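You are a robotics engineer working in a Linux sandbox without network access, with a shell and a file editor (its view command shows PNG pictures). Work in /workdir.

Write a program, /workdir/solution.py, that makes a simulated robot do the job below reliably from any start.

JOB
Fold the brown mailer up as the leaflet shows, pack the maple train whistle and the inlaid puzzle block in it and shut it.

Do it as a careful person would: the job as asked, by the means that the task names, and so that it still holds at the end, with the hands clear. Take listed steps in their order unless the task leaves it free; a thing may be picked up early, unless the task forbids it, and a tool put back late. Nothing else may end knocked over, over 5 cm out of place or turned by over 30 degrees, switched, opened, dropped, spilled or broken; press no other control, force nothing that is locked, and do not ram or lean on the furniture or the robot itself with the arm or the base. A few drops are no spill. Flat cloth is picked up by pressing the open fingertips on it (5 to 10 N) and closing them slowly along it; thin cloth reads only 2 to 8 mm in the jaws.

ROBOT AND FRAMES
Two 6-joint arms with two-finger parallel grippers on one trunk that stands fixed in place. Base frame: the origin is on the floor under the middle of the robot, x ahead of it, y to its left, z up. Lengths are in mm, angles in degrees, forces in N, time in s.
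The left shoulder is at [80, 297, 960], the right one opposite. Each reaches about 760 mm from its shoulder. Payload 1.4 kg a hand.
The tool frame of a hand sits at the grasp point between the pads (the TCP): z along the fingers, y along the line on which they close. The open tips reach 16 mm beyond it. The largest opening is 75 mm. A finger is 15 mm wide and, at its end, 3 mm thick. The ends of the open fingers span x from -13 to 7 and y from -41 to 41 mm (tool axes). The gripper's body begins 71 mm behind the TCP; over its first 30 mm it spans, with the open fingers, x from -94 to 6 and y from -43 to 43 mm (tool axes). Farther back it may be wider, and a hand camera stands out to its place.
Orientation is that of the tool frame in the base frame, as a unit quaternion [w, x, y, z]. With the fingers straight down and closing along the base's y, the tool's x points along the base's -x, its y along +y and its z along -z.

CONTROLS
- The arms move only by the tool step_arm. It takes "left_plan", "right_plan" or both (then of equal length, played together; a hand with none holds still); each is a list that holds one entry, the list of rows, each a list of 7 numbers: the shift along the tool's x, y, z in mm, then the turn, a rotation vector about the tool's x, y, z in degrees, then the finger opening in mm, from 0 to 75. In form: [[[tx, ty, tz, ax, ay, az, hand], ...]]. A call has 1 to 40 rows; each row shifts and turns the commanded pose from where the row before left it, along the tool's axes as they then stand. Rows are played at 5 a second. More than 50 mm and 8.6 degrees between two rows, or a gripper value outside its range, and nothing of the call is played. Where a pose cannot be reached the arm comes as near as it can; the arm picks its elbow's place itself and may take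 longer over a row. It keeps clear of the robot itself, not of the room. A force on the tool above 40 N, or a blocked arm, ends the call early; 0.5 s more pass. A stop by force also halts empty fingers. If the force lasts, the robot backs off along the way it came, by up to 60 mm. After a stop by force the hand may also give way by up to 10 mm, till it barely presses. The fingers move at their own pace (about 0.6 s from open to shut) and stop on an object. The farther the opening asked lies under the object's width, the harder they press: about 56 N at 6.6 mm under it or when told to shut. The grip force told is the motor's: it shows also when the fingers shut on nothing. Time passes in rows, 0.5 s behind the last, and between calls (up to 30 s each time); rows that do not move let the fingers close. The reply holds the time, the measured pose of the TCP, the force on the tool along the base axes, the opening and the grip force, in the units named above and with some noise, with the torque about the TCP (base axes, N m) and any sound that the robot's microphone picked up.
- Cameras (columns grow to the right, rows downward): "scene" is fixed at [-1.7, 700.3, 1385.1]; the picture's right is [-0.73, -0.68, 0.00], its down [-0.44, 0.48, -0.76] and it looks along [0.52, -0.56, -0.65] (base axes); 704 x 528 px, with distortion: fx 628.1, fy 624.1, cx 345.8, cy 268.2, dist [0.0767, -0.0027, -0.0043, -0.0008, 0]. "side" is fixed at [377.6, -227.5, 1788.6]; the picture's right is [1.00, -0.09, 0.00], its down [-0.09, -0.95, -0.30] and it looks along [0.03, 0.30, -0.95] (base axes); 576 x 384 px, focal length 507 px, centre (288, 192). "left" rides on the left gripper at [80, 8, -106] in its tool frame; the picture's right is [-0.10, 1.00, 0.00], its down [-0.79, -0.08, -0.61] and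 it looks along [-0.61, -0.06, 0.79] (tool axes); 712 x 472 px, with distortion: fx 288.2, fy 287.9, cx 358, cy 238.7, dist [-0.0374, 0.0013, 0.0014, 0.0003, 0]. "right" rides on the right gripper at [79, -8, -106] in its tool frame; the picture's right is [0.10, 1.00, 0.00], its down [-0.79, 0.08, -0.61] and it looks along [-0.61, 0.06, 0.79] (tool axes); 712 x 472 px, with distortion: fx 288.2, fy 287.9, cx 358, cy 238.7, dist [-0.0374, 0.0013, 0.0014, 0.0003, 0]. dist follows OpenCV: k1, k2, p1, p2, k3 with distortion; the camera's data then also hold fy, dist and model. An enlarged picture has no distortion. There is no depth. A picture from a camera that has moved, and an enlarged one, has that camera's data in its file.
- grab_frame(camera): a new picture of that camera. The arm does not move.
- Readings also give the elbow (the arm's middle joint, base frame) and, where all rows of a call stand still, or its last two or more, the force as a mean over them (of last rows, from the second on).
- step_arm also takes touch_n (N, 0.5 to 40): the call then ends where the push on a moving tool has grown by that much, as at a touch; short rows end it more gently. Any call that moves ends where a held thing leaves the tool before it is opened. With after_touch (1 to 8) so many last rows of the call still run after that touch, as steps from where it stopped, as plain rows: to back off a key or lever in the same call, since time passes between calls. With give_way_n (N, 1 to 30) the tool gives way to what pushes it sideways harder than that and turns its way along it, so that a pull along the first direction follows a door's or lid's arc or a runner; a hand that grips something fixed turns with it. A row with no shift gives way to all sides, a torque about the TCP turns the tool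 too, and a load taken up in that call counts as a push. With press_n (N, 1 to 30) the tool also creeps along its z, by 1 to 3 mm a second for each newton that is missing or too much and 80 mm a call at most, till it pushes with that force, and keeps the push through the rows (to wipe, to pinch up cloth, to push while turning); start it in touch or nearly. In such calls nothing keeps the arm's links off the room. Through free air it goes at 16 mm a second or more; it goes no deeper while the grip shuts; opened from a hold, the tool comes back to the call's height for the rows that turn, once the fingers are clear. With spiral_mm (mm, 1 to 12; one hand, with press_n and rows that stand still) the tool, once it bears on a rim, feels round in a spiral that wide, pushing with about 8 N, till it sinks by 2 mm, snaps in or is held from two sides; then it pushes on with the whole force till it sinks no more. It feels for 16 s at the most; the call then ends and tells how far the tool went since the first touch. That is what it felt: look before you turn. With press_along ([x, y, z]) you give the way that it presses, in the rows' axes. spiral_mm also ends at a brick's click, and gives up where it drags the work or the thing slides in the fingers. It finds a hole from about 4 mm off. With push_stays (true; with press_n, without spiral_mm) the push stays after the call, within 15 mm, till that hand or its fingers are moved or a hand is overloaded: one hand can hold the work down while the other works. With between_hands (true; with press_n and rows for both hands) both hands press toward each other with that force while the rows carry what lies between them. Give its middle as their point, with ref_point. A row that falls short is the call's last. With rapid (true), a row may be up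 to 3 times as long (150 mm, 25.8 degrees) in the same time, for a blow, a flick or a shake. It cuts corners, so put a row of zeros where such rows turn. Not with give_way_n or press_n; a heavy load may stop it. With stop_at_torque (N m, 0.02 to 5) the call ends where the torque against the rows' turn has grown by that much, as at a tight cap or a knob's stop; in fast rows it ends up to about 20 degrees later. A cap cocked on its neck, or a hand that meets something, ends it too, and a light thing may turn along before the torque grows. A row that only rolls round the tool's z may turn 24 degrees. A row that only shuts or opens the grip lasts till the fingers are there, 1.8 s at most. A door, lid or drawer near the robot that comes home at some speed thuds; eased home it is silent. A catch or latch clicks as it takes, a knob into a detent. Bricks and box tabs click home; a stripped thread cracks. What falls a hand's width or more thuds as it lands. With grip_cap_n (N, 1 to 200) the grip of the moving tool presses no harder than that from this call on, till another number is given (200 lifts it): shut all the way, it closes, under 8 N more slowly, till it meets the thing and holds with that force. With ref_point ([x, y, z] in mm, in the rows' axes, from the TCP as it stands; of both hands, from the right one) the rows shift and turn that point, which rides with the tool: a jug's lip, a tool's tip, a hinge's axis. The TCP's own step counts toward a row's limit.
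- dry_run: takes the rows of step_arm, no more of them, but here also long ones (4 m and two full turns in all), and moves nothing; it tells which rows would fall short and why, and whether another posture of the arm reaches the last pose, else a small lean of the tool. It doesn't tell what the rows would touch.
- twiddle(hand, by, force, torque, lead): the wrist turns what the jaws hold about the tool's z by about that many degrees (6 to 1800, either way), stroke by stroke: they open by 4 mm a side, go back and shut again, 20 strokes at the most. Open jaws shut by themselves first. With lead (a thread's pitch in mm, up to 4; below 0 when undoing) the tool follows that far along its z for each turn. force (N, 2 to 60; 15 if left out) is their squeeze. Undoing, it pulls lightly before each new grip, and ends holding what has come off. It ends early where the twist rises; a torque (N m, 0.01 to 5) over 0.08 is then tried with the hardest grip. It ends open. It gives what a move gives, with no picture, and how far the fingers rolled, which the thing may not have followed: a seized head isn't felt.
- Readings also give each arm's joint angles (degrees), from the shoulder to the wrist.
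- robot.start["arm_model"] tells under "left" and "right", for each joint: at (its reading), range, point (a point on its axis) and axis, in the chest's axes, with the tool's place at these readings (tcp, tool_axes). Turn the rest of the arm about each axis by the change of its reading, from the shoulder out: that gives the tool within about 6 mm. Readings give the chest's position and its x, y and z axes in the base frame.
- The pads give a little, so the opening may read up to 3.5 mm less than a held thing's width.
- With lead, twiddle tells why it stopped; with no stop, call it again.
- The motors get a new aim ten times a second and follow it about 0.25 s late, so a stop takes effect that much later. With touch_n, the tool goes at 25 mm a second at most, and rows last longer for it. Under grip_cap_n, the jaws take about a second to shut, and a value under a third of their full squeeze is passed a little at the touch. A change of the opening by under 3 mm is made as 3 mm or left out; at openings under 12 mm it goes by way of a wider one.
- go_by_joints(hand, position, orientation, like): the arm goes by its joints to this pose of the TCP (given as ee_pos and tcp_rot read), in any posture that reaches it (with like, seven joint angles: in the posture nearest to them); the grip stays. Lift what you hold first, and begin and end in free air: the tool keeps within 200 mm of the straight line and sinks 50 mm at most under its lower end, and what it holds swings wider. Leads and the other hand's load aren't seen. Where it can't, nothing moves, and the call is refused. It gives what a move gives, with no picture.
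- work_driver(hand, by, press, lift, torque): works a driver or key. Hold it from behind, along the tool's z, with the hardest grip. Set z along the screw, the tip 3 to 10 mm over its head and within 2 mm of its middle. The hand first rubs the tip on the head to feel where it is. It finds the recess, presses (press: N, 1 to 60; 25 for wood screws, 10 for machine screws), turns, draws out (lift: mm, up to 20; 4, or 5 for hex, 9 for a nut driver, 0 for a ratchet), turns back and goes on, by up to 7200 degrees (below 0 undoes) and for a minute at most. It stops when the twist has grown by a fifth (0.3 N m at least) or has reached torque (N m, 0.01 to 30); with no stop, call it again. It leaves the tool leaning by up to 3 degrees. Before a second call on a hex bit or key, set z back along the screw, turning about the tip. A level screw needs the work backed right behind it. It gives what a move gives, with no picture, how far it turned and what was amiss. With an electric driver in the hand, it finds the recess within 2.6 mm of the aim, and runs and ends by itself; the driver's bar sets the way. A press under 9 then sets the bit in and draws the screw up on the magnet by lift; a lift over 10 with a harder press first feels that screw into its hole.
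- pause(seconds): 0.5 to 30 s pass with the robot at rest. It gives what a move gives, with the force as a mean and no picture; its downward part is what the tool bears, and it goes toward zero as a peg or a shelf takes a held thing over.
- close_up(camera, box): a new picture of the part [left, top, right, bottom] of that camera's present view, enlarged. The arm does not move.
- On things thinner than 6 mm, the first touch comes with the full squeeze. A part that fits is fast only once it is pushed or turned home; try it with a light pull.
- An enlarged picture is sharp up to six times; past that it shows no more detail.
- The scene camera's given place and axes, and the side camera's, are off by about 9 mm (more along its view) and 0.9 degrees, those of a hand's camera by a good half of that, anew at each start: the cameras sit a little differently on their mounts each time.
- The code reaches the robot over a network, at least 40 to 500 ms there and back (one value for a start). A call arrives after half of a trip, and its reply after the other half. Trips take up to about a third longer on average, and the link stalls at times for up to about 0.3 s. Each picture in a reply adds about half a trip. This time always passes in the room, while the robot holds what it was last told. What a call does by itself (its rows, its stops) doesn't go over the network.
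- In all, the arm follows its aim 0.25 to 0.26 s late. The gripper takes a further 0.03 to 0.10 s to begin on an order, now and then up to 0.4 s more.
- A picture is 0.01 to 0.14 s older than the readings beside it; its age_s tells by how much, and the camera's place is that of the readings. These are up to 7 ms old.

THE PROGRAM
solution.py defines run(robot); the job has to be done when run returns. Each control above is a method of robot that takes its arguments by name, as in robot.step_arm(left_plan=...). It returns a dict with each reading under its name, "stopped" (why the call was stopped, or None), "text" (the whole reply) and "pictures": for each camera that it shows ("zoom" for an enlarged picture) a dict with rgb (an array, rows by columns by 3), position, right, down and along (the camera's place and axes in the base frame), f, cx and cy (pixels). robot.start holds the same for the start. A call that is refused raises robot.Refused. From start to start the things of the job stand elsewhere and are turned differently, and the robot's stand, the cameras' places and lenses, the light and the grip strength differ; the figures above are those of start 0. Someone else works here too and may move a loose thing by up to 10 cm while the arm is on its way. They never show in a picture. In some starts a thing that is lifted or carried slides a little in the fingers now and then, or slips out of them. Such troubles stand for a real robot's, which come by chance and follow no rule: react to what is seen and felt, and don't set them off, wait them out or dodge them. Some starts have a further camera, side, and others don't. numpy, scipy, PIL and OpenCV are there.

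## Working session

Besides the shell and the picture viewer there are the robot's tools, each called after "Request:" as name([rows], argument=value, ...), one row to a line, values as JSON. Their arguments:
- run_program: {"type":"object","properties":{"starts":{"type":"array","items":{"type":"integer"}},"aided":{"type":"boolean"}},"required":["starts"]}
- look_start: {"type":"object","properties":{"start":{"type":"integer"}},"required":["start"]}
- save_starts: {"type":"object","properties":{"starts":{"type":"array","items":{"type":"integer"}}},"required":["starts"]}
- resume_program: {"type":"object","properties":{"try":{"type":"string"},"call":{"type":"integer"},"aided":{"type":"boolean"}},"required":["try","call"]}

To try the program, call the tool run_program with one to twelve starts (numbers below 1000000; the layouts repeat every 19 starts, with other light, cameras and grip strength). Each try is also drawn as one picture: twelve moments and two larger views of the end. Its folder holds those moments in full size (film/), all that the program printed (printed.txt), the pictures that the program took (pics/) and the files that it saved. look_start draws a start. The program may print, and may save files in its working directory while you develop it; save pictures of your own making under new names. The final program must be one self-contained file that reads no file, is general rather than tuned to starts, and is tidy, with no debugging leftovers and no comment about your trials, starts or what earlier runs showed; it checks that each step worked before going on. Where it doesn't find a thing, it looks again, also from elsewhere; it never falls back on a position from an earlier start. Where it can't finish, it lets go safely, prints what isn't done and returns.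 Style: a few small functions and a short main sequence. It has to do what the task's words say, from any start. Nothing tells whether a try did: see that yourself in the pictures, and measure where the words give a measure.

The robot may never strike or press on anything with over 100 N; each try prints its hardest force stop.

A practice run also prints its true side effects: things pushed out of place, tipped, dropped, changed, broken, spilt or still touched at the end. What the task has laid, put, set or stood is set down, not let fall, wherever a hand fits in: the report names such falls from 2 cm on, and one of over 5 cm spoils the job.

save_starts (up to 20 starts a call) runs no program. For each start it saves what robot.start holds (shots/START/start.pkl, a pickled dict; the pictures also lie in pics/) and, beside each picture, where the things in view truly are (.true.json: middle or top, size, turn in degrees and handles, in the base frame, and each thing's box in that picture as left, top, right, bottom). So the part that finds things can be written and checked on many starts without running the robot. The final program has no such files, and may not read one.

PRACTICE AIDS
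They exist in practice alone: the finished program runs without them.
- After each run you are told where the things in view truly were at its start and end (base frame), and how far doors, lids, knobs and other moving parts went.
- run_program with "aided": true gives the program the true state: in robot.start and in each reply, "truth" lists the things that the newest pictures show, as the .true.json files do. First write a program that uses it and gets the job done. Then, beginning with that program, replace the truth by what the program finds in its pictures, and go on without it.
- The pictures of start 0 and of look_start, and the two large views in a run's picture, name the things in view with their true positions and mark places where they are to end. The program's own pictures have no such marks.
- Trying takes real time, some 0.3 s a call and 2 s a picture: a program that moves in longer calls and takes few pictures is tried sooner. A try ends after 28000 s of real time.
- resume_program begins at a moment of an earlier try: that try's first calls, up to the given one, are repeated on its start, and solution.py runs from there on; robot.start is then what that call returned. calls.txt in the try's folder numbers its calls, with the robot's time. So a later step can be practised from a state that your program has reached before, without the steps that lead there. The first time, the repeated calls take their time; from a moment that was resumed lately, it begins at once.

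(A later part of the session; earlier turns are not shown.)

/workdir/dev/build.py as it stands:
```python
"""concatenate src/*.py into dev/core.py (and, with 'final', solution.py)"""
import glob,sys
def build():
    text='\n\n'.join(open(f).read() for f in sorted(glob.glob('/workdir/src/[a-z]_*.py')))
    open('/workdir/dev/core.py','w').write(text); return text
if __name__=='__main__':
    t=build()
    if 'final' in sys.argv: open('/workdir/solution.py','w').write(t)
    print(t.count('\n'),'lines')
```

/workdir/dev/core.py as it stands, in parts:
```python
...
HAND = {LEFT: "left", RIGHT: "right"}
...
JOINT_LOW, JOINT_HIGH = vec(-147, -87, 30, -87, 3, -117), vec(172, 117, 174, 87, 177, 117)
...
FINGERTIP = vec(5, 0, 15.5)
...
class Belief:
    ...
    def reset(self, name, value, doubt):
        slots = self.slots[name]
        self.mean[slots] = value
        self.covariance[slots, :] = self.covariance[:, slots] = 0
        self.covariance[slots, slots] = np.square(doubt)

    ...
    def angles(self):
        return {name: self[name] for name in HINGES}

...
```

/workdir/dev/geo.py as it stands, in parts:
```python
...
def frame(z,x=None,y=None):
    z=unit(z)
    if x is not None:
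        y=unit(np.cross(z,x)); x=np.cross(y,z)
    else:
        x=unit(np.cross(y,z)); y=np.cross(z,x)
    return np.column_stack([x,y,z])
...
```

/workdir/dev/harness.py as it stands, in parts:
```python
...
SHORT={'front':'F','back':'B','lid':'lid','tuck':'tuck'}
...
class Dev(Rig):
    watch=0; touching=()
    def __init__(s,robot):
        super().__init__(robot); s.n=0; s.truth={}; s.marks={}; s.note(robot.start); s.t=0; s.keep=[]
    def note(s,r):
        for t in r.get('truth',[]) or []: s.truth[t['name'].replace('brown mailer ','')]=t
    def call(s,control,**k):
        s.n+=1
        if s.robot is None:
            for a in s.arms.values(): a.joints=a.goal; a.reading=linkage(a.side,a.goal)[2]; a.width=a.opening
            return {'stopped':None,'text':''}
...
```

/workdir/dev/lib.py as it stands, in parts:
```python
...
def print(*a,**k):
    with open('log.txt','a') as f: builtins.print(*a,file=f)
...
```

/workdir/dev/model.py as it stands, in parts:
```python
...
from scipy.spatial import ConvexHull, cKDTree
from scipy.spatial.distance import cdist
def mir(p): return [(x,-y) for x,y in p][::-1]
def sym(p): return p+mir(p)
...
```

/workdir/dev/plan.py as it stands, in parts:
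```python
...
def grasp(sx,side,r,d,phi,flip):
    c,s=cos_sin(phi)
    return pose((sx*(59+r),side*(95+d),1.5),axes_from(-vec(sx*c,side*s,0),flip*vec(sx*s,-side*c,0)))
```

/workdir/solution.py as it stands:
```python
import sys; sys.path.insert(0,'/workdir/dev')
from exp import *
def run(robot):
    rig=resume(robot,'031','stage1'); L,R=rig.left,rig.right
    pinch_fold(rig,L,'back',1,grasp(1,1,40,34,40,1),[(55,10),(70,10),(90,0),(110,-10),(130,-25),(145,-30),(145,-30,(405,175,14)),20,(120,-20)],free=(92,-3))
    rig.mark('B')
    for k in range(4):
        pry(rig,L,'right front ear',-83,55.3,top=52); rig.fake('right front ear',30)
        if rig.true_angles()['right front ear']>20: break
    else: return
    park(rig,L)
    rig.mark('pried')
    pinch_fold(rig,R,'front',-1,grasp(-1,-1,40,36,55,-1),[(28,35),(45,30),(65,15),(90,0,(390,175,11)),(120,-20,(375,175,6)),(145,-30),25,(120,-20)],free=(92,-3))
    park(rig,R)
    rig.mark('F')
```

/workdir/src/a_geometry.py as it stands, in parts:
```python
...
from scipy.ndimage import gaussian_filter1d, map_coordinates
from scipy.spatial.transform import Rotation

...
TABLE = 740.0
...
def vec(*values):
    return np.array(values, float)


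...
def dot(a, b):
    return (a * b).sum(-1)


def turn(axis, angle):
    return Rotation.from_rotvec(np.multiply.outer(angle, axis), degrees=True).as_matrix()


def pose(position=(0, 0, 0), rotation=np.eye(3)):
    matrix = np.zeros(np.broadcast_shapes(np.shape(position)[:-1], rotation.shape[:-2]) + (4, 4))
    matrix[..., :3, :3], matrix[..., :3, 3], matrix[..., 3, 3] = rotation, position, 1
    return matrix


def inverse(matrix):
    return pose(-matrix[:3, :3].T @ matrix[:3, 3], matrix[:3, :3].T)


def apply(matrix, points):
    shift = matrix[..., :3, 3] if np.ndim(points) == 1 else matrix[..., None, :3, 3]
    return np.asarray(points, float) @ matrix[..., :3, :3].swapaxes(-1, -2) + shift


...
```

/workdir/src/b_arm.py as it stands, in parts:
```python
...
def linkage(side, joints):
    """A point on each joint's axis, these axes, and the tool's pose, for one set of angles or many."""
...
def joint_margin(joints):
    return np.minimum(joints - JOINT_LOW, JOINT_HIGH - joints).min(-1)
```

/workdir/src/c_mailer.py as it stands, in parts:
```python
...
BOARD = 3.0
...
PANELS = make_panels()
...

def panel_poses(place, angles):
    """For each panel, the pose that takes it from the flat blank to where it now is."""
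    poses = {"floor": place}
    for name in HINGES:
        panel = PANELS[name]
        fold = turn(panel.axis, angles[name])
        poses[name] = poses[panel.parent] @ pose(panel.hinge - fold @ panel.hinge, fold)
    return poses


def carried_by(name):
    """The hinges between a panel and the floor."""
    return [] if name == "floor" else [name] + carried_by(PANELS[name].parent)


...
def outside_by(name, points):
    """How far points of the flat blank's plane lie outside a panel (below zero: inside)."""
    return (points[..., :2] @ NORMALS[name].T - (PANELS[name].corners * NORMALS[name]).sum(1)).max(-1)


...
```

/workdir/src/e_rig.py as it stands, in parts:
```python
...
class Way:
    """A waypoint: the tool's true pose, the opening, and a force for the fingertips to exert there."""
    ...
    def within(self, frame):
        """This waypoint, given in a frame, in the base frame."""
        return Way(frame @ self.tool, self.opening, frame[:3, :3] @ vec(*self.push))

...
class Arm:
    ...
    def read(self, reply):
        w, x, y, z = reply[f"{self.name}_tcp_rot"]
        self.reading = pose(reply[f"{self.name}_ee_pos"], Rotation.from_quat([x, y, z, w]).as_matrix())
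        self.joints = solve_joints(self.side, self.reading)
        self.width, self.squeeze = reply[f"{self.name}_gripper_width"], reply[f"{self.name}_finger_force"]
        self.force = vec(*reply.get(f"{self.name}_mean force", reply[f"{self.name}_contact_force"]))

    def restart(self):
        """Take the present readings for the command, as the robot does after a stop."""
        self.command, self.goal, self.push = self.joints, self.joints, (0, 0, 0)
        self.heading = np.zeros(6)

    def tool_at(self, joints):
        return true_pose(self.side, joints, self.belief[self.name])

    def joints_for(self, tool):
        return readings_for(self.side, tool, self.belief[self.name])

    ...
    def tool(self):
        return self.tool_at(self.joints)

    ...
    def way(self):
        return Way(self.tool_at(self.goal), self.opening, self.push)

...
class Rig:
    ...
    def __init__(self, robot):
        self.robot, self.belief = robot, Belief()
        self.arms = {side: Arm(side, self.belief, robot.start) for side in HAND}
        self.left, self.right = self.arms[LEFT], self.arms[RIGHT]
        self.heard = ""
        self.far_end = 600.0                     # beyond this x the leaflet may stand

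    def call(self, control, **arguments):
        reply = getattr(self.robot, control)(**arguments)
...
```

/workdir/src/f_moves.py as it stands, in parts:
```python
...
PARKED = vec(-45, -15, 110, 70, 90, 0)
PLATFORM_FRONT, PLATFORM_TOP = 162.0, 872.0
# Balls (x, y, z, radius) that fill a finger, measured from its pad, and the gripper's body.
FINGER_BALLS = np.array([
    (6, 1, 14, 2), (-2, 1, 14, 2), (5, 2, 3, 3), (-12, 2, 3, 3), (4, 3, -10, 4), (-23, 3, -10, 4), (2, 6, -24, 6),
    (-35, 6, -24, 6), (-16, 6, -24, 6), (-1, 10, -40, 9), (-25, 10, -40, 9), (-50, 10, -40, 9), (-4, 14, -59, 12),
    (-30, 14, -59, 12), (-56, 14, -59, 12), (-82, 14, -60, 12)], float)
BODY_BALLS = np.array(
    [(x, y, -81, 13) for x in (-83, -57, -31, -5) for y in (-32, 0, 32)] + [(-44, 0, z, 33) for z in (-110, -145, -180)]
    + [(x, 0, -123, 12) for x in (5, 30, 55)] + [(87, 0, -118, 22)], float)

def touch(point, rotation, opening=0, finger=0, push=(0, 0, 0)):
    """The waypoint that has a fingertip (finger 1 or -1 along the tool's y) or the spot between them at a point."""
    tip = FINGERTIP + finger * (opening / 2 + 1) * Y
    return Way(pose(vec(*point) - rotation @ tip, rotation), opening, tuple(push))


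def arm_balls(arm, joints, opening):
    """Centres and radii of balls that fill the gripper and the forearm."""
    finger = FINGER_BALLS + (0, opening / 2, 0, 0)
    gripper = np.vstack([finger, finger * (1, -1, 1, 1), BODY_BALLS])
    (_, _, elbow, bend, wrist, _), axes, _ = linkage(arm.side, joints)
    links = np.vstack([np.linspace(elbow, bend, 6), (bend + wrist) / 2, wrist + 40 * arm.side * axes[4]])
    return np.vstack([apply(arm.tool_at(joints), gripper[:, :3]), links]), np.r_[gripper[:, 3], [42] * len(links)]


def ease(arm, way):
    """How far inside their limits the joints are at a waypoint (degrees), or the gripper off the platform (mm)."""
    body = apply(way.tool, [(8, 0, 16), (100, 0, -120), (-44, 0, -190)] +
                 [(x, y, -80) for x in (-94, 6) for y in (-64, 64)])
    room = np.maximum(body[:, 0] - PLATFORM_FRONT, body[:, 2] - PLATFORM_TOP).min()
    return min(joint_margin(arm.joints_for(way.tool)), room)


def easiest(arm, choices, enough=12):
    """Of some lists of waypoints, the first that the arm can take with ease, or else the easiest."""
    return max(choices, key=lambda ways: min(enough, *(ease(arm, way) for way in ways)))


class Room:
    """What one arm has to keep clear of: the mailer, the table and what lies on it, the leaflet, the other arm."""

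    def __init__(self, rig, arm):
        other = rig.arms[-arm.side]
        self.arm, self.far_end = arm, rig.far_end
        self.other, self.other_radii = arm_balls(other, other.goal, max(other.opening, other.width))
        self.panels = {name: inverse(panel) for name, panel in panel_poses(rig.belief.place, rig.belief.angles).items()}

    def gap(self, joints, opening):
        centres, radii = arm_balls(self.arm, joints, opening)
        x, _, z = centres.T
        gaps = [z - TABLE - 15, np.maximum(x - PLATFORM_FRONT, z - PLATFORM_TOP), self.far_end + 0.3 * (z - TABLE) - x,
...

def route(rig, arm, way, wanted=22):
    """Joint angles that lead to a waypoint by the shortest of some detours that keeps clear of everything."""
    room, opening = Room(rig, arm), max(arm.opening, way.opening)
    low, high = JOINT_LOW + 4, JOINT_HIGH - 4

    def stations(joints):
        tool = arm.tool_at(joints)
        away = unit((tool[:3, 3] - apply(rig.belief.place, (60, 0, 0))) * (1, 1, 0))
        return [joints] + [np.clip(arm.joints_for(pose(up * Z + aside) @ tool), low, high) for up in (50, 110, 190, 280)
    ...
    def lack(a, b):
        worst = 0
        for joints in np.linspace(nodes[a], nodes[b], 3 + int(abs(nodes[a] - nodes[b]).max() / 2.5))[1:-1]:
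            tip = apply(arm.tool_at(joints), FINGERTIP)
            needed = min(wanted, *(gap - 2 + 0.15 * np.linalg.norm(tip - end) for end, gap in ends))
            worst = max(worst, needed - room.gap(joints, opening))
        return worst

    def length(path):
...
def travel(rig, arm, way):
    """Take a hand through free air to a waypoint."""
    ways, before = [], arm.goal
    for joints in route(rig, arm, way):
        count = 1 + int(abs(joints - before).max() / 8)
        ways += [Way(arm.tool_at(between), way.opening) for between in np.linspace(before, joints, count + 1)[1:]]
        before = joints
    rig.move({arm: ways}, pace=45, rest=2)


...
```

```bash
cd /workdir; python3 - <<'E'
s=open('src/c_mailer.py').read()
a=s.index('def panel_poses'); b=s.index('def carried_by')
s=s[:a]+'''def panel_pose(name, angles):
    """The pose that takes a panel from the flat blank to where it is when the creases are at these angles."""
    if name == "floor":
        return np.eye(4)
    panel = PANELS[name]
    fold = turn(panel.axis, angles[name])
    return panel_pose(panel.parent, angles) @ pose(panel.hinge - fold @ panel.hinge, fold)


def panel_poses(place, angles):
    return {name: place @ panel_pose(name, angles) for name in PANELS}


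'''+s[b:]
open('src/c_mailer.py','w').write(s)
s=open('src/e_rig.py').read()
s=s.replace('''        self.far_end = 600.0                     # beyond this x the leaflet may stand
''','''        self.far_end = 600.0                     # beyond this x the leaflet may stand
        self.tray = pose((400, -250, TABLE))
''')
open('src/e_rig.py','w').write(s)
s=open('src/f_moves.py').read()
a=s.index('def touch'); b=s.index('def route')
s=s[:a]+'''def touch(point, rotation, opening=0, finger=0, push=(0, 0, 0)):
    """The waypoint that has a fingertip (finger 1 or -1 along the tool's y) or the spot between them at a point."""
    tip = FINGERTIP + np.multiply.outer(finger * (opening / 2 + 1), Y)
    return Way(pose(np.asarray(point, float) - dot(rotation, tip[..., None, :]), rotation), opening, tuple(push))


def arm_balls(arm, joints, opening):
    """Centres and radii of balls that fill the fingers, the gripper's body and the forearm."""
    finger = FINGER_BALLS + (0, opening / 2, 0, 0)
    gripper = np.vstack([finger, finger * (1, -1, 1, 1), BODY_BALLS])
    points, axes, _ = linkage(arm.side, joints)
    (_, _, elbow, bend, wrist, _), yaw_axis = np.moveaxis(points, -2, 0), axes[..., 4, :]
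    links = np.stack([*np.linspace(elbow, bend, 6), (bend + wrist) / 2, wrist + 40 * arm.side * yaw_axis], -2)
    return np.concatenate([apply(arm.tool_at(joints), gripper[:, :3]), links], -2), np.r_[gripper[:, 3], [42] * 8]


def ease(arm, way):
    """How far inside their limits the joints are at a waypoint (degrees), or the gripper off the platform (mm)."""
    body = apply(way.tool, [(8, 0, 16), (100, 0, -120), (-44, 0, -190)] +
                 [(x, y, -80) for x in (-94, 6) for y in (-64, 64)])
    room = np.maximum(body[..., 0] - PLATFORM_FRONT, body[..., 2] - PLATFORM_TOP).min(-1)
    return np.minimum(joint_margin(arm.joints_for(way.tool)), room)


def easiest(arm, choices, enough=12):
    """Of some lists of waypoints, the first that the arm can take with ease, or else the easiest."""
    return max(choices, key=lambda ways: min(enough, *(ease(arm, way) for way in ways)))


class Room:
    """What one arm has to keep clear of: the mailer, the table and the tray, the leaflet, the other arm."""

    def __init__(self, rig, arm, place=None, angles=(), touching=()):
        other = rig.arms[-arm.side]
        self.arm, self.far_end, self.tray, self.touching = arm, rig.far_end, inverse(rig.tray), touching
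        self.other, self.other_radii = arm_balls(other, other.goal, max(other.opening, other.width))
        poses = panel_poses(rig.belief.place if place is None else place, {**rig.belief.angles, **dict(angles)})
        self.panels = {name: inverse(panel) for name, panel in poses.items()}

    def gaps(self, joints, opening):
        """For each of the arm's balls, how far it is from the nearest thing."""
        centres, radii = arm_balls(self.arm, joints, opening)
        x, height = centres[..., 0], centres[..., 2] - TABLE
        gaps = {"table": height, "leaflet": self.far_end + 0.3 * height - x,
                "platform": np.maximum(x - PLATFORM_FRONT, centres[..., 2] - PLATFORM_TOP),
                "tray": np.linalg.norm(np.maximum(abs(apply(self.tray, centres)) - TRAY_HALF, 0), axis=-1),
                "arm": (cdist(centres.reshape(-1, 3), self.other) - self.other_radii).min(1).reshape(x.shape)}
        for name, back in self.panels.items():
            local = apply(back, centres)
            gaps[name] = np.hypot(np.maximum(outside_by(name, local), 0), local[..., 2] - BOARD / 2) - BOARD / 2
        for name in self.touching:
            gaps[name] = gaps[name] + 99 * (radii < 5)
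        self.last = {name: (gap - radii - np.minimum(radii, 12) * 0.6).min(-1) for name, gap in gaps.items()}
        return np.min(list(gaps.values()), 0) - radii, radii

    def gap(self, joints, opening):
        return self.gaps(joints, opening)[0].min(-1)

    def spare(self, way):
        """Room to spare at a waypoint beyond what is wise to keep, which is least at the fingertips."""
        gaps, radii = self.gaps(np.clip(self.arm.joints_for(way.tool), JOINT_LOW, JOINT_HIGH), way.opening)
        return np.minimum((gaps - 0.6 * np.minimum(radii, 12)).min(-1), ease(self.arm, way) - 5)


@dataclass
class Stage:
    """A moment of a motion: a stack of waypoints that would do, given in the mailer's frame."""
    options: Way
    angles: dict           # creases that have changed by then
    touching: tuple = ()
    costs: np.ndarray = 0
    steady: float = 1      # how unwelcome it is to have turned the hand since the stage before
    place: np.ndarray = None


@dataclass
class Plan:
    ways: list
    picks: list
    spare: float
    cost: float


def plan(rig, arm, stages):
    """Pick a waypoint from each stage, so that the hand has room to spare all along and turns little."""
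    spares, origins, totals, before = [], [], 0, None
    for stage in stages:
        place = rig.belief.place if stage.place is None else stage.place
        spares.append(Room(rig, arm, place, stage.angles, stage.touching).spare(stage.options.within(place)))
        rotations = stage.options.tool[:, :3, :3].reshape(-1, 9)
        if before is not None:
            turning = totals + 6 * stage.steady * (3 - rotations @ before.T)
            origins.append(turning.argmin(1))
            totals = turning.min(1)
        totals, before = totals + np.exp(np.minimum(-spares[-1] / 3, 12)) + stage.costs, rotations
    picks = [totals.argmin()]
    for origin in origins[::-1]:
        picks.insert(0, origin[picks[0]])
    ways = [replace(stage.options, tool=stage.options.tool[pick]) for stage, pick in zip(stages, picks)]
    return Plan(ways, picks, min(spare[pick] for spare, pick in zip(spares, picks)), totals.min())


'''+s[b:]
s=s.replace("PLATFORM_FRONT, PLATFORM_TOP = 162.0, 872.0\n","PLATFORM_FRONT, PLATFORM_TOP = 162.0, 872.0\nTRAY_HALF = vec(80, 100, 22)\n")
s=s.replace('''        worst = 0
        for joints in np.linspace(nodes[a], nodes[b], 3 + int(abs(nodes[a] - nodes[b]).max() / 2.5))[1:-1]:
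            tip = apply(arm.tool_at(joints), FINGERTIP)
            needed = min(wanted, *(gap - 2 + 0.15 * np.linalg.norm(tip - end) for end, gap in ends))
            worst = max(worst, needed - room.gap(joints, opening))
        return worst
''','''        joints = np.linspace(nodes[a], nodes[b], 3 + int(abs(nodes[a] - nodes[b]).max() / 2.5))[1:-1]
        tips = apply(arm.tool_at(joints), FINGERTIP)
        needed = np.min([gap - 2 + 0.15 * np.linalg.norm(tips - end, axis=1) for end, gap in ends], 0)
        return (np.minimum(needed, wanted) - room.gap(joints, opening)).max()
''')
s=s.replace("Way(arm.tool_at(between), way.opening) for between in","Way(arm.tool_at(step), way.opening) for step in")
open('src/f_moves.py','w').write(s)
s=open('src/a_geometry.py').read()
s=s.replace("from scipy.spatial.transform","from scipy.spatial.distance import cdist\nfrom scipy.spatial.transform")
open('src/a_geometry.py','w').write(s)
s=open('dev/harness.py').read()
s=s.replace("    watch=0; touching=()\n","    watch=0; touching=(); tray=pose((486,-243,TABLE),turn(Z,-85))\n")
open('dev/harness.py','w').write(s)
E
cat >> dev/plan.py <<'E'
class FakeRobot:
    start=pickle.load(open('/workdir/shots/9/start.pkl','rb'))
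def blank_rig(place=(400,180,0),**angles):
    rig=Dev(FakeRobot); rig.robot=None; rig.far_end=2000; rig.belief.reset('place',place,.1); rig.gauge=np.zeros(3)
    rig.tray=pose((486,-243,TABLE),turn(Z,-85))
    for a in rig.arms.values():
        a.joints=PARKED.copy(); a.restart()
    for k,v in angles.items(): rig.belief.reset({v:k for k,v in SHORT.items()}[k],v,.1)
    return rig
def why(rig,arm,stages,p):
    out=[]
    for st,w in zip(stages,p.ways):
        pl=rig.belief.place if st.place is None else st.place; r=Room(rig,arm,pl,st.angles,st.touching); w=w.within(pl); s=r.spare(w)
        q=arm.joints_for(w.tool); m=np.minimum(q-JOINT_LOW,JOINT_HIGH-q); d={**r.last,f'j{m.argmin()+1}':m.min()-5,'plat':ease(arm,w)-4.99}; k=min(d,key=d.get)
        out.append(f'{s:.0f}{SHORT.get(k,k)[:4]}')
    return ' '.join(out)
E
cat > dev/t15.py <<'E'
from plan import *
ES=np.arange(-40,71,5.)
def stages(wall,side,G,AS,e0,place=None):
    ear=f'{HAND[side]} {wall} ear'; out=[]
    for i,a in enumerate(AS):
        es=ES[(ES<=np.interp(a,[90,120,145],[70,10,-10]))&(ES>=np.interp(a,[0,90,145],[-10,-25,-40]))]
        T=panel_pose(ear,{wall:a,ear:es})@G
        if i==0:
            out.append(Stage(Way(T@pose(-25*Z),24),{wall:a,ear:e0},(ear,),((es-e0)/12)**2))
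        out.append(Stage(Way(T,24 if i==0 else 2),{wall:a,ear:-90 if 0 else 0},(ear,),0,100 if i==0 else 1)); out[-1].es=es
    return out
def best(rig,wall,a0,e0,a1=145,sides=(1,-1),arms=(1,-1),top=2):
    res=[]
    for s in arms:
      for side in sides:
        for flip in (1,-1):
          for phi in (20,30,40,50,60,75,90):
            G=grasp(1 if wall=='back' else -1,side,*np.array([np.interp(phi,[0,45,90],v) for v in ((48,40,27),(20,35,47))]),phi,flip)
            st=stages(wall,side,G,np.linspace(a0,a1,7),e0); p=plan(rig,rig.arms[s],st)
            res.append((p.cost,f'{HAND[s]} arm side{side} phi{phi} flip{flip} cost {p.cost:.1f} e',[int(x.es[k]) for x,k in zip(st[1:],p.picks[1:])],st,p,s))
    for c,t,es,st,p,s in sorted(res,key=lambda r:r[0])[:top]: print('  ',t,es,why(rig,rig.arms[s],st,p))
if __name__=='__main__':
  for pl in [(340,170,10),(400,170,0),(400,170,25),(400,260,0)]:
    for a0 in (22,50):
        rig=blank_rig(pl); print(pl,'B from',a0); best(rig,'back',a0,0,sides=(-1,)); best(rig,'back',a0,30,sides=(1,),arms=(1,),top=1)
E
cd dev; python3 build.py; time python3 t15.py
```

```text
787 lines
(340, 170, 10) B from 22
   right arm side-1 phi60 flip-1 cost 4499.4 e [70, 65, 55, 45, -5, -30, -40] -21j3 -24tabl 18RW 12RW 4RW -7RW -6RW -2j6
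   right arm side-1 phi50 flip-1 cost 4857.6 e [65, 65, 70, 65, 10, -10, -10] -21j3 -24tabl -0RW 2RW -0RW -13RW -13RW -13RW
   left arm side1 phi50 flip1 cost 25.7 e [25, 20, 20, 15, -20, -25, -25] -6j6 -3j4 5Lb 5Lb -3LI 4tabl 8Lb 8Lb
(340, 170, 10) B from 50
   right arm side-1 phi60 flip-1 cost 35.3 e [10, 40, 40, -5, -30, -35, -40] 11j3 -0RW 1RW 1RW -7RW -6RW -3RW -2j6
   right arm side-1 phi40 flip1 cost 164.4 e [10, 0, -15, -25, -30, -30, -30] -14j3 -12j6 -0j6 2Rb 7RW 8RW 8RW 8RW
   left arm side1 phi40 flip1 cost 6.3 e [25, 20, 0, -20, -25, -30, -30] 6j6 3Lb 5Lb 1Lb 5Lb 7LW 8LW 8LW
(400, 170, 0) B from 22
   right arm side-1 phi50 flip-1 cost 2658.2 e [65, 55, 70, 65, 10, -10, -10] -21j3 -21tabl -7RW 2RW -0RW -13RW -13RW -13RW
   right arm side-1 phi60 flip-1 cost 11391.1 e [70, 65, 55, 45, -5, -30, -40] -21j3 -28tabl 18RW 12RW 4RW -7RW -6RW 1RW
   left arm side1 phi60 flip1 cost 792.3 e [30, 25, 35, 45, -15, -30, -30] -11j4 -12j4 7LI -1j6 -17LI -18tabl 8tabl 13Lb
(400, 170, 0) B from 50
   right arm side-1 phi60 flip-1 cost 34.1 e [10, 40, 40, -5, -30, -35, -40] 14RW -0RW 1RW 1RW -7RW -6RW -3RW 1RW
   left arm side-1 phi40 flip1 cost 71.4 e [60, 50, 40, 25, 15, 0, -15] -4j4 -3j6 13RW 11RW 4RI -9RI -8RI 2Rb
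   left arm side1 phi40 flip1 cost 6.7 e [30, 25, 25, 20, 0, -20, -25] 2j4 2j6 7LW 7LW 5Lb 1Lb 5Lb 7LW
(400, 170, 25) B from 22
   right arm side-1 phi60 flip-1 cost 11040.7 e [70, 20, 45, 40, -5, -5, -10] -21j3 -26tabl -25tabl 4RW 1RW -7RW -7RW -10RW
   right arm side-1 phi50 flip-1 cost 170817.9 e [70, 35, 65, 65, 10, -10, -10] -26tabl -38tabl -22tabl -0RW -0RW -13RW -13RW -13RW
   left arm side1 phi50 flip1 cost 22.3 e [20, 15, 15, 15, -20, -25, -25] -5j4 -6j6 3Lb 3LI -3LI 4tabl 8Lb 8Lb
(400, 170, 25) B from 50
   right arm side-1 phi30 flip-1 cost 32057.1 e [70, 25, 55, 50, -30, -35, -35] -21j3 -28tabl -29tabl -19RW -21RW -21RW -21RW -21RW
   right arm side-1 phi40 flip1 cost 47740.9 e [40, 35, 20, 15, 0, -20, -25] -23tabl -32j6 -26j6 -7j6 0j6 1Rb 5Rb 7RW
   left arm side1 phi40 flip1 cost 7.9 e [15, 0, -20, -25, -30, -30, -30] 6j6 0Lb 1Lb 5Lb 7LW 8LW 8LW 8LW
(400, 260, 0) B from 22
   left arm side-1 phi50 flip1 cost 24244.2 e [65, 50, 40, 35, 5, -10, -20] -29j4 -27j6 -3j6 17B 1RI -11RI -3j4 5Rb
   right arm side-1 phi75 flip-1 cost 56825.9 e [15, 35, 55, 70, -25, -30, -30] 10tabl 2tabl 20Rb 19tabl -31tabl -31tabl 5tabl 16Rb
   left arm side1 phi50 flip1 cost 3139.3 e [50, 40, 35, 30, -10, -20, -25] -24j6 -19j6 -0j6 14j6 -0LI -2tabl 5Lb 8Lb
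(400, 260, 0) B from 50
   left arm side-1 phi40 flip1 cost 26.2 e [50, 40, 30, 20, 0, -20, -25] -1j6 -1j6 11RW 8RW 5Rb 1Rb 5Rb 7RW
   right arm side-1 phi60 flip-1 cost 36.3 e [15, 45, 40, -5, -30, -35, -40] 11j3 -3RW 4RW 1RW -7RW -6RW -3RW 1RW
   left arm side1 phi40 flip1 cost 7.8 e [40, 35, 30, 20, 0, -20, -25] 2j4 1j6 10LW 8LW 5Lb 1Lb 5Lb 7LW
real	0m13.915s
user	0m13.692s
sys	0m0.385s
```

```bash
cd /workdir; python3 - <<'E'
s=open('src/f_moves.py').read()
s=s.replace('''        for name in self.touching:
            gaps[name] = gaps[name] + 99 * (radii < 5)
''','''        for name in self.touching:
            gaps[name] = gaps[name] + 99 * (radii < 5 or name.endswith("ear"))
'''.replace('(radii < 5 or name.endswith("ear"))','((radii < 5) | name.endswith("ear"))'))
open('src/f_moves.py','w').write(s)
E
cd dev; python3 build.py; sed -i 's/for phi in (20,30,40,50,60,75,90)/for phi in PHIS/; s/^ES=np.arange(-40,71,5.)/ES=np.arange(-40,91,5.); PHIS=(30,40,50,60,70,80,90,100,110)/; s/\[70,10,-10\]/[90,10,-10]/; s/((48,40,27),(20,35,47))\]),phi/((48,40,27),(20,35,47))]),phi/' t15.py; cat > t16.py <<'E'
from t15 import *
for pl in [(340,170,10),(400,170,0),(400,170,30)]:
    for a1 in (60,80,100):
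        rig=blank_rig(pl); print(pl,'B to',a1); best(rig,'back',0,35,a1,sides=(1,),arms=(1,),top=2)
for pl in [(370,170,0),(400,170,-15),(400,170,15),(400,260,0)]:
    rig=blank_rig(pl,B=80)
    for a0,a1 in ((0,60),(0,100),(0,145),(25,145),(45,145)):
        print(pl,'F',a0,a1); best(rig,'front',a0,30,a1,top=2)
E
time python3 t16.py
```

```text
787 lines
(340, 170, 10) B to 60
   left arm side1 phi80 flip-1 cost 1.5 e [40, 45, 50, 50, 50, 50, 50] 11j4 8tabl 23tabl 25B 25B 25B 23j3 9tabl
   left arm side1 phi70 flip-1 cost 3.7 e [50, 50, 50, 50, 50, 50, 50] 0j4 6j4 21j4 23B 23B 23B 23B 22j3
(340, 170, 10) B to 80
   left arm side1 phi70 flip-1 cost 16.4 e [50, 60, 70, 75, 80, 85, 90] 0j4 6j4 23B 23B 23B 20j3 6j3 -7F
   left arm side1 phi60 flip-1 cost 79.9 e [75, 75, 75, 70, 65, 60, 55] -12j4 -5j4 18j4 21B 21B 18LW 15LW 6j3
(340, 170, 10) B to 100
   left arm side1 phi60 flip-1 cost 112.5 e [75, 70, 65, 60, 55, 45, 0] -12j4 -5j4 21B 18LW 15LW 12LW 4LW -10tabl
   left arm side1 phi60 flip1 cost 1169.0 e [30, 25, 25, 25, 35, 40, -25] -19j4 -16j6 -4j6 2j6 2LI -3j6 -17LI -16tabl
(400, 170, 0) B to 60
   left arm side1 phi90 flip-1 cost 3.6 e [45, 55, 60, 65, 70, 75, 85] 7j4 12tabl 27tabl 28B 28B 28B 24j3 -0Lf
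   left arm side1 phi80 flip-1 cost 12.6 e [70, 70, 70, 70, 70, 70, 70] -3j4 4j4 25j4 25B 25B 25B 25B 21Lf
(400, 170, 0) B to 80
   left arm side1 phi70 flip1 cost 19463.1 e [35, 30, 25, 30, 35, 40, 45] -27j6 -23j6 -12j6 -0j4 -1j6 -5j6 -15LI -28tabl
   left arm side1 phi80 flip-1 cost 110082.6 e [70, 70, 70, 70, 70, 70, 65] -3j4 4j4 25B 25B 25B 25B 3Lf -35tabl
(400, 170, 0) B to 100
   left arm side1 phi70 flip1 cost 220498.8 e [35, 30, 25, 35, 40, 40, 40] -27j6 -23j6 -11j6 -1tabl -6j6 -15LI -32tabl -62tabl
   left arm side1 phi70 flip-1 cost 226995.6 e [90, 85, 85, 85, 80, 75, 0] -23tabl -39tabl 21j4 23B 23B 23B -16tabl -33tabl
(400, 170, 30) B to 60
   left arm side1 phi70 flip-1 cost 1.4 e [40, 40, 40, 40, 40, 40, 40] 14j4 6tabl 19LW 19LW 19LW 19LW 19LW 19j3
   left arm side1 phi80 flip-1 cost 1.6 e [35, 40, 45, 45, 45, 45, 50] 19tabl 5tabl 21tabl 25LO 25LO 25B 16j3 6j3
(400, 170, 30) B to 80
   left arm side1 phi60 flip-1 cost 6.9 e [50, 55, 60, 65, 70, 75, 75] -3j4 3LW 12LW 15LW 18LW 21B 20j3 8j3
   left arm side1 phi70 flip-1 cost 11.2 e [40, 45, 50, 55, 60, 65, 70] 14j4 6tabl 22LW 23B 23B 20j3 7j3 -6tabl
(400, 170, 30) B to 100
   left arm side1 phi60 flip-1 cost 22.8 e [50, 55, 55, 55, 50, 40, -5] -3j4 3LW 12LW 12LW 12LW 8LW 1LW -7LW
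   left arm side1 phi60 flip1 cost 915.4 e [20, 15, 15, 15, 20, 90, -25] -11j6 -13j6 -10tabl -10tabl -11LI -13LI -18j6 -16tabl
(370, 170, 0) F 0 60
   right arm side-1 phi80 flip-1 cost 12.0 e [50, 40, 35, 35, 35, 40, 45] -3j6 -2j6 3j6 9j6 12j6 14j6 7j6 -3j6
   right arm side-1 phi80 flip1 cost 216.6 e [90, 80, 70, 55, 50, 45, 55] 10plat -14plat 11plat 25F 19RW 12Rb -5RI -13Rb
(370, 170, 0) F 0 100
   right arm side-1 phi70 flip-1 cost 3371.8 e [85, 60, 50, 45, 45, 50, -25] -18plat -10plat 3j6 7j6 10j6 6j6 -20tabl -23tabl
   right arm side-1 phi60 flip-1 cost 62134.8 e [90, 75, 60, 45, 35, 25, -15] -32plat -28plat 3j6 7j6 17j6 21F 1tabl -0tabl
(370, 170, 0) F 0 145
   right arm side-1 phi70 flip-1 cost 9525.5 e [85, 60, 50, 45, -25, -30, -30] -18plat -10plat 2j6 5j6 2RI -27tabl 12tabl 19RO
   right arm side-1 phi60 flip-1 cost 62138.5 e [90, 60, 40, 15, -25, -25, -25] -32plat -28plat 8j6 21F 5tabl 1tabl 21F 12RW
(370, 170, 0) F 25 145
   right arm side-1 phi60 flip-1 cost 13.6 e [50, 40, 35, 30, -15, -15, -15] -0plat 4plat 21F 21F -0tabl 3tabl 16tabl 11RW
   right arm side-1 phi50 flip-1 cost 25.0 e [70, 50, 35, 20, 0, -15, -30] -5plat 2plat 19j6 19F 19F 18tabl 13RW -1RW
(370, 170, 0) F 45 145
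   right arm side-1 phi50 flip-1 cost 6.1 e [35, 25, 10, -5, -20, -30, -40] 4plat 7plat 19F 19F 19F 19F 19RW 1RW
   right arm side-1 phi60 flip-1 cost 8.5 e [30, 25, 15, -25, -25, -25, -25] 14plat 15plat 21F 1tabl -2tabl 19tabl 20RO 12RW
(400, 170, -15) F 0 60
   left arm side1 phi50 flip1 cost 2.4 e [35, 35, 35, 35, 35, 35, 35] 5plat 0tabl 15tabl 17F 17F 17F 17F 16j4
   left arm side1 phi60 flip1 cost 2.7 e [35, 35, 35, 35, 35, 35, 30] 14tabl 1tabl 16tabl 19F 19F 19F 11j4 1LI
(400, 170, -15) F 0 100
   left arm side1 phi50 flip1 cost 9.6 e [35, 35, 35, 30, 25, 15, -15] 5plat 0tabl 17F 17F 17F 10LI -3LI -0tabl
   left arm side1 phi40 flip1 cost 37.2 e [35, 30, 25, 20, 15, 10, 5] -10plat -3tabl 14F 14F 14F 14F 14F 7j4
(400, 170, -15) F 0 145
   left arm side1 phi50 flip1 cost 22.1 e [35, 30, 25, 20, -15, -20, -25] 5plat 0tabl 17F 16F 3LI -1tabl 10j4 -7j4
   left arm side1 phi30 flip1 cost 304.8 e [75, 60, 40, 20, 0, -20, -30] -9plat -15tabl 13F 13F 13F 13F 11j4 -15LW
(400, 170, -15) F 25 145
   left arm side1 phi50 flip1 cost 20.1 e [30, 25, 20, 10, -20, -25, -25] 28tabl 12tabl 16F 6LI -3LI 4tabl 13j4 -7j4
   right arm side-1 phi60 flip-1 cost 20.4 e [65, 55, 45, 30, -15, -15, -15] -1plat 4plat 21F 21F -0tabl 3tabl 16tabl 11RW
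(400, 170, -15) F 45 145
   right arm side-1 phi50 flip-1 cost 7.7 e [45, 30, 15, 0, -15, -25, -35] 4plat 9plat 19F 19F 19F 19F 15RW 1RW
   right arm side-1 phi60 flip-1 cost 9.0 e [35, 25, 15, -25, -25, -25, -25] 5plat 10plat 21F 1tabl -2tabl 19tabl 20RO 12RW
(400, 170, 15) F 0 60
   right arm side-1 phi60 flip1 cost 2.0 e [35, 40, 40, 40, 40, 40, 40] 14tabl 1tabl 18tabl 19F 19F 19F 19F 11RI
   right arm side-1 phi50 flip1 cost 2.4 e [35, 35, 35, 35, 35, 35, 35] 5plat 0tabl 15tabl 17F 17F 17F 17F 17F
(400, 170, 15) F 0 100
   right arm side-1 phi50 flip1 cost 12.2 e [35, 35, 35, 35, 35, 30, -5] 5plat 0tabl 17F 17F 17F 17F -0RI -5RI
   right arm side-1 phi40 flip1 cost 48.7 e [40, 35, 30, 25, 20, 15, 10] -11plat -0tabl 15F 14F 14F 14F 14F 6RI
(400, 170, 15) F 0 145
   right arm side-1 phi50 flip1 cost 37.6 e [35, 30, 25, 20, -5, -5, -10] 5plat 0tabl 17F 16F 3RI -4RI -7tabl -8tabl
   right arm side-1 phi60 flip-1 cost 120.5 e [35, 25, 20, 15, -25, -25, -25] -13plat -10j6 5j6 15j6 5tabl 1tabl 21F 12RW
(400, 170, 15) F 25 145
   right arm side-1 phi50 flip-1 cost 6.5 e [25, 15, 5, -5, -15, -25, -35] 9plat 9tabl 19F 19F 18tabl 19F 19F 1RW
   right arm side-1 phi60 flip-1 cost 10.0 e [25, 20, 20, 25, -15, -20, -20] 3j6 6j6 15j6 16j6 -2tabl 3tabl 19RO 12RW
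(400, 170, 15) F 45 145
   right arm side-1 phi50 flip-1 cost 5.1 e [25, 15, 5, -5, -15, -25, -35] 13j6 15j6 19F 19F 19F 19F 15RW 1RW
   right arm side-1 phi60 flip-1 cost 8.8 e [25, 20, 15, -25, -25, -25, -25] 5j6 8j6 16j6 1tabl -2tabl 19tabl 20RO 12RW
(400, 260, 0) F 0 60
   right arm side-1 phi80 flip-1 cost 3.8 e [40, 40, 40, 40, 40, 40, 45] 2j6 -0plat 7j6 11j6 14j6 16j6 15RI 3RI
   right arm side-1 phi70 flip-1 cost 6.4 e [55, 50, 45, 45, 45, 45, 45] 4j6 2plat 8j6 13j6 15j6 17j6 17j6 17j6
(400, 260, 0) F 0 100
   right arm side-1 phi60 flip-1 cost 53.0 e [85, 70, 55, 45, 35, 25, -15] -7plat -7plat 6j6 13j6 21F 21F 1tabl -0tabl
   right arm side-1 phi70 flip-1 cost 3244.1 e [55, 50, 45, 45, 45, 45, -25] 4j6 2plat 9j6 16j6 17j6 13RI -21tabl -23tabl
(400, 260, 0) F 0 145
   right arm side-1 phi60 flip-1 cost 56.7 e [85, 60, 40, 15, -25, -25, -25] -7plat -7plat 10j6 21F 5tabl 1tabl 21F 12RW
   right arm side-1 phi70 flip-1 cost 9062.1 e [55, 50, 45, 45, -25, -30, -30] 4j6 2plat 11j6 17j6 2RI -27tabl 12tabl 19RO
(400, 260, 0) F 25 145
   right arm side-1 phi50 flip-1 cost 8.0 e [40, 30, 15, 0, -15, -30, -40] 7plat 5plat 19F 19F 19F 19F 19F 1RW
   right arm side-1 phi60 flip-1 cost 9.5 e [35, 35, 30, 25, -15, -15, -15] 15plat 14plat 21F 21F -2tabl 3tabl 16tabl 11RW
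(400, 260, 0) F 45 145
   right arm side-1 phi50 flip-1 cost 5.3 e [25, 15, 0, -10, -20, -30, -40] 24plat 16tabl 19F 19F 19F 19F 19RW 1RW
   right arm side-1 phi60 flip-1 cost 8.5 e [30, 25, 15, -25, -25, -25, -25] 33RO 17tabl 21F 1tabl -2tabl 19tabl 20RO 12RW
real	1m11.477s
user	1m9.325s
sys	0m2.115s
```

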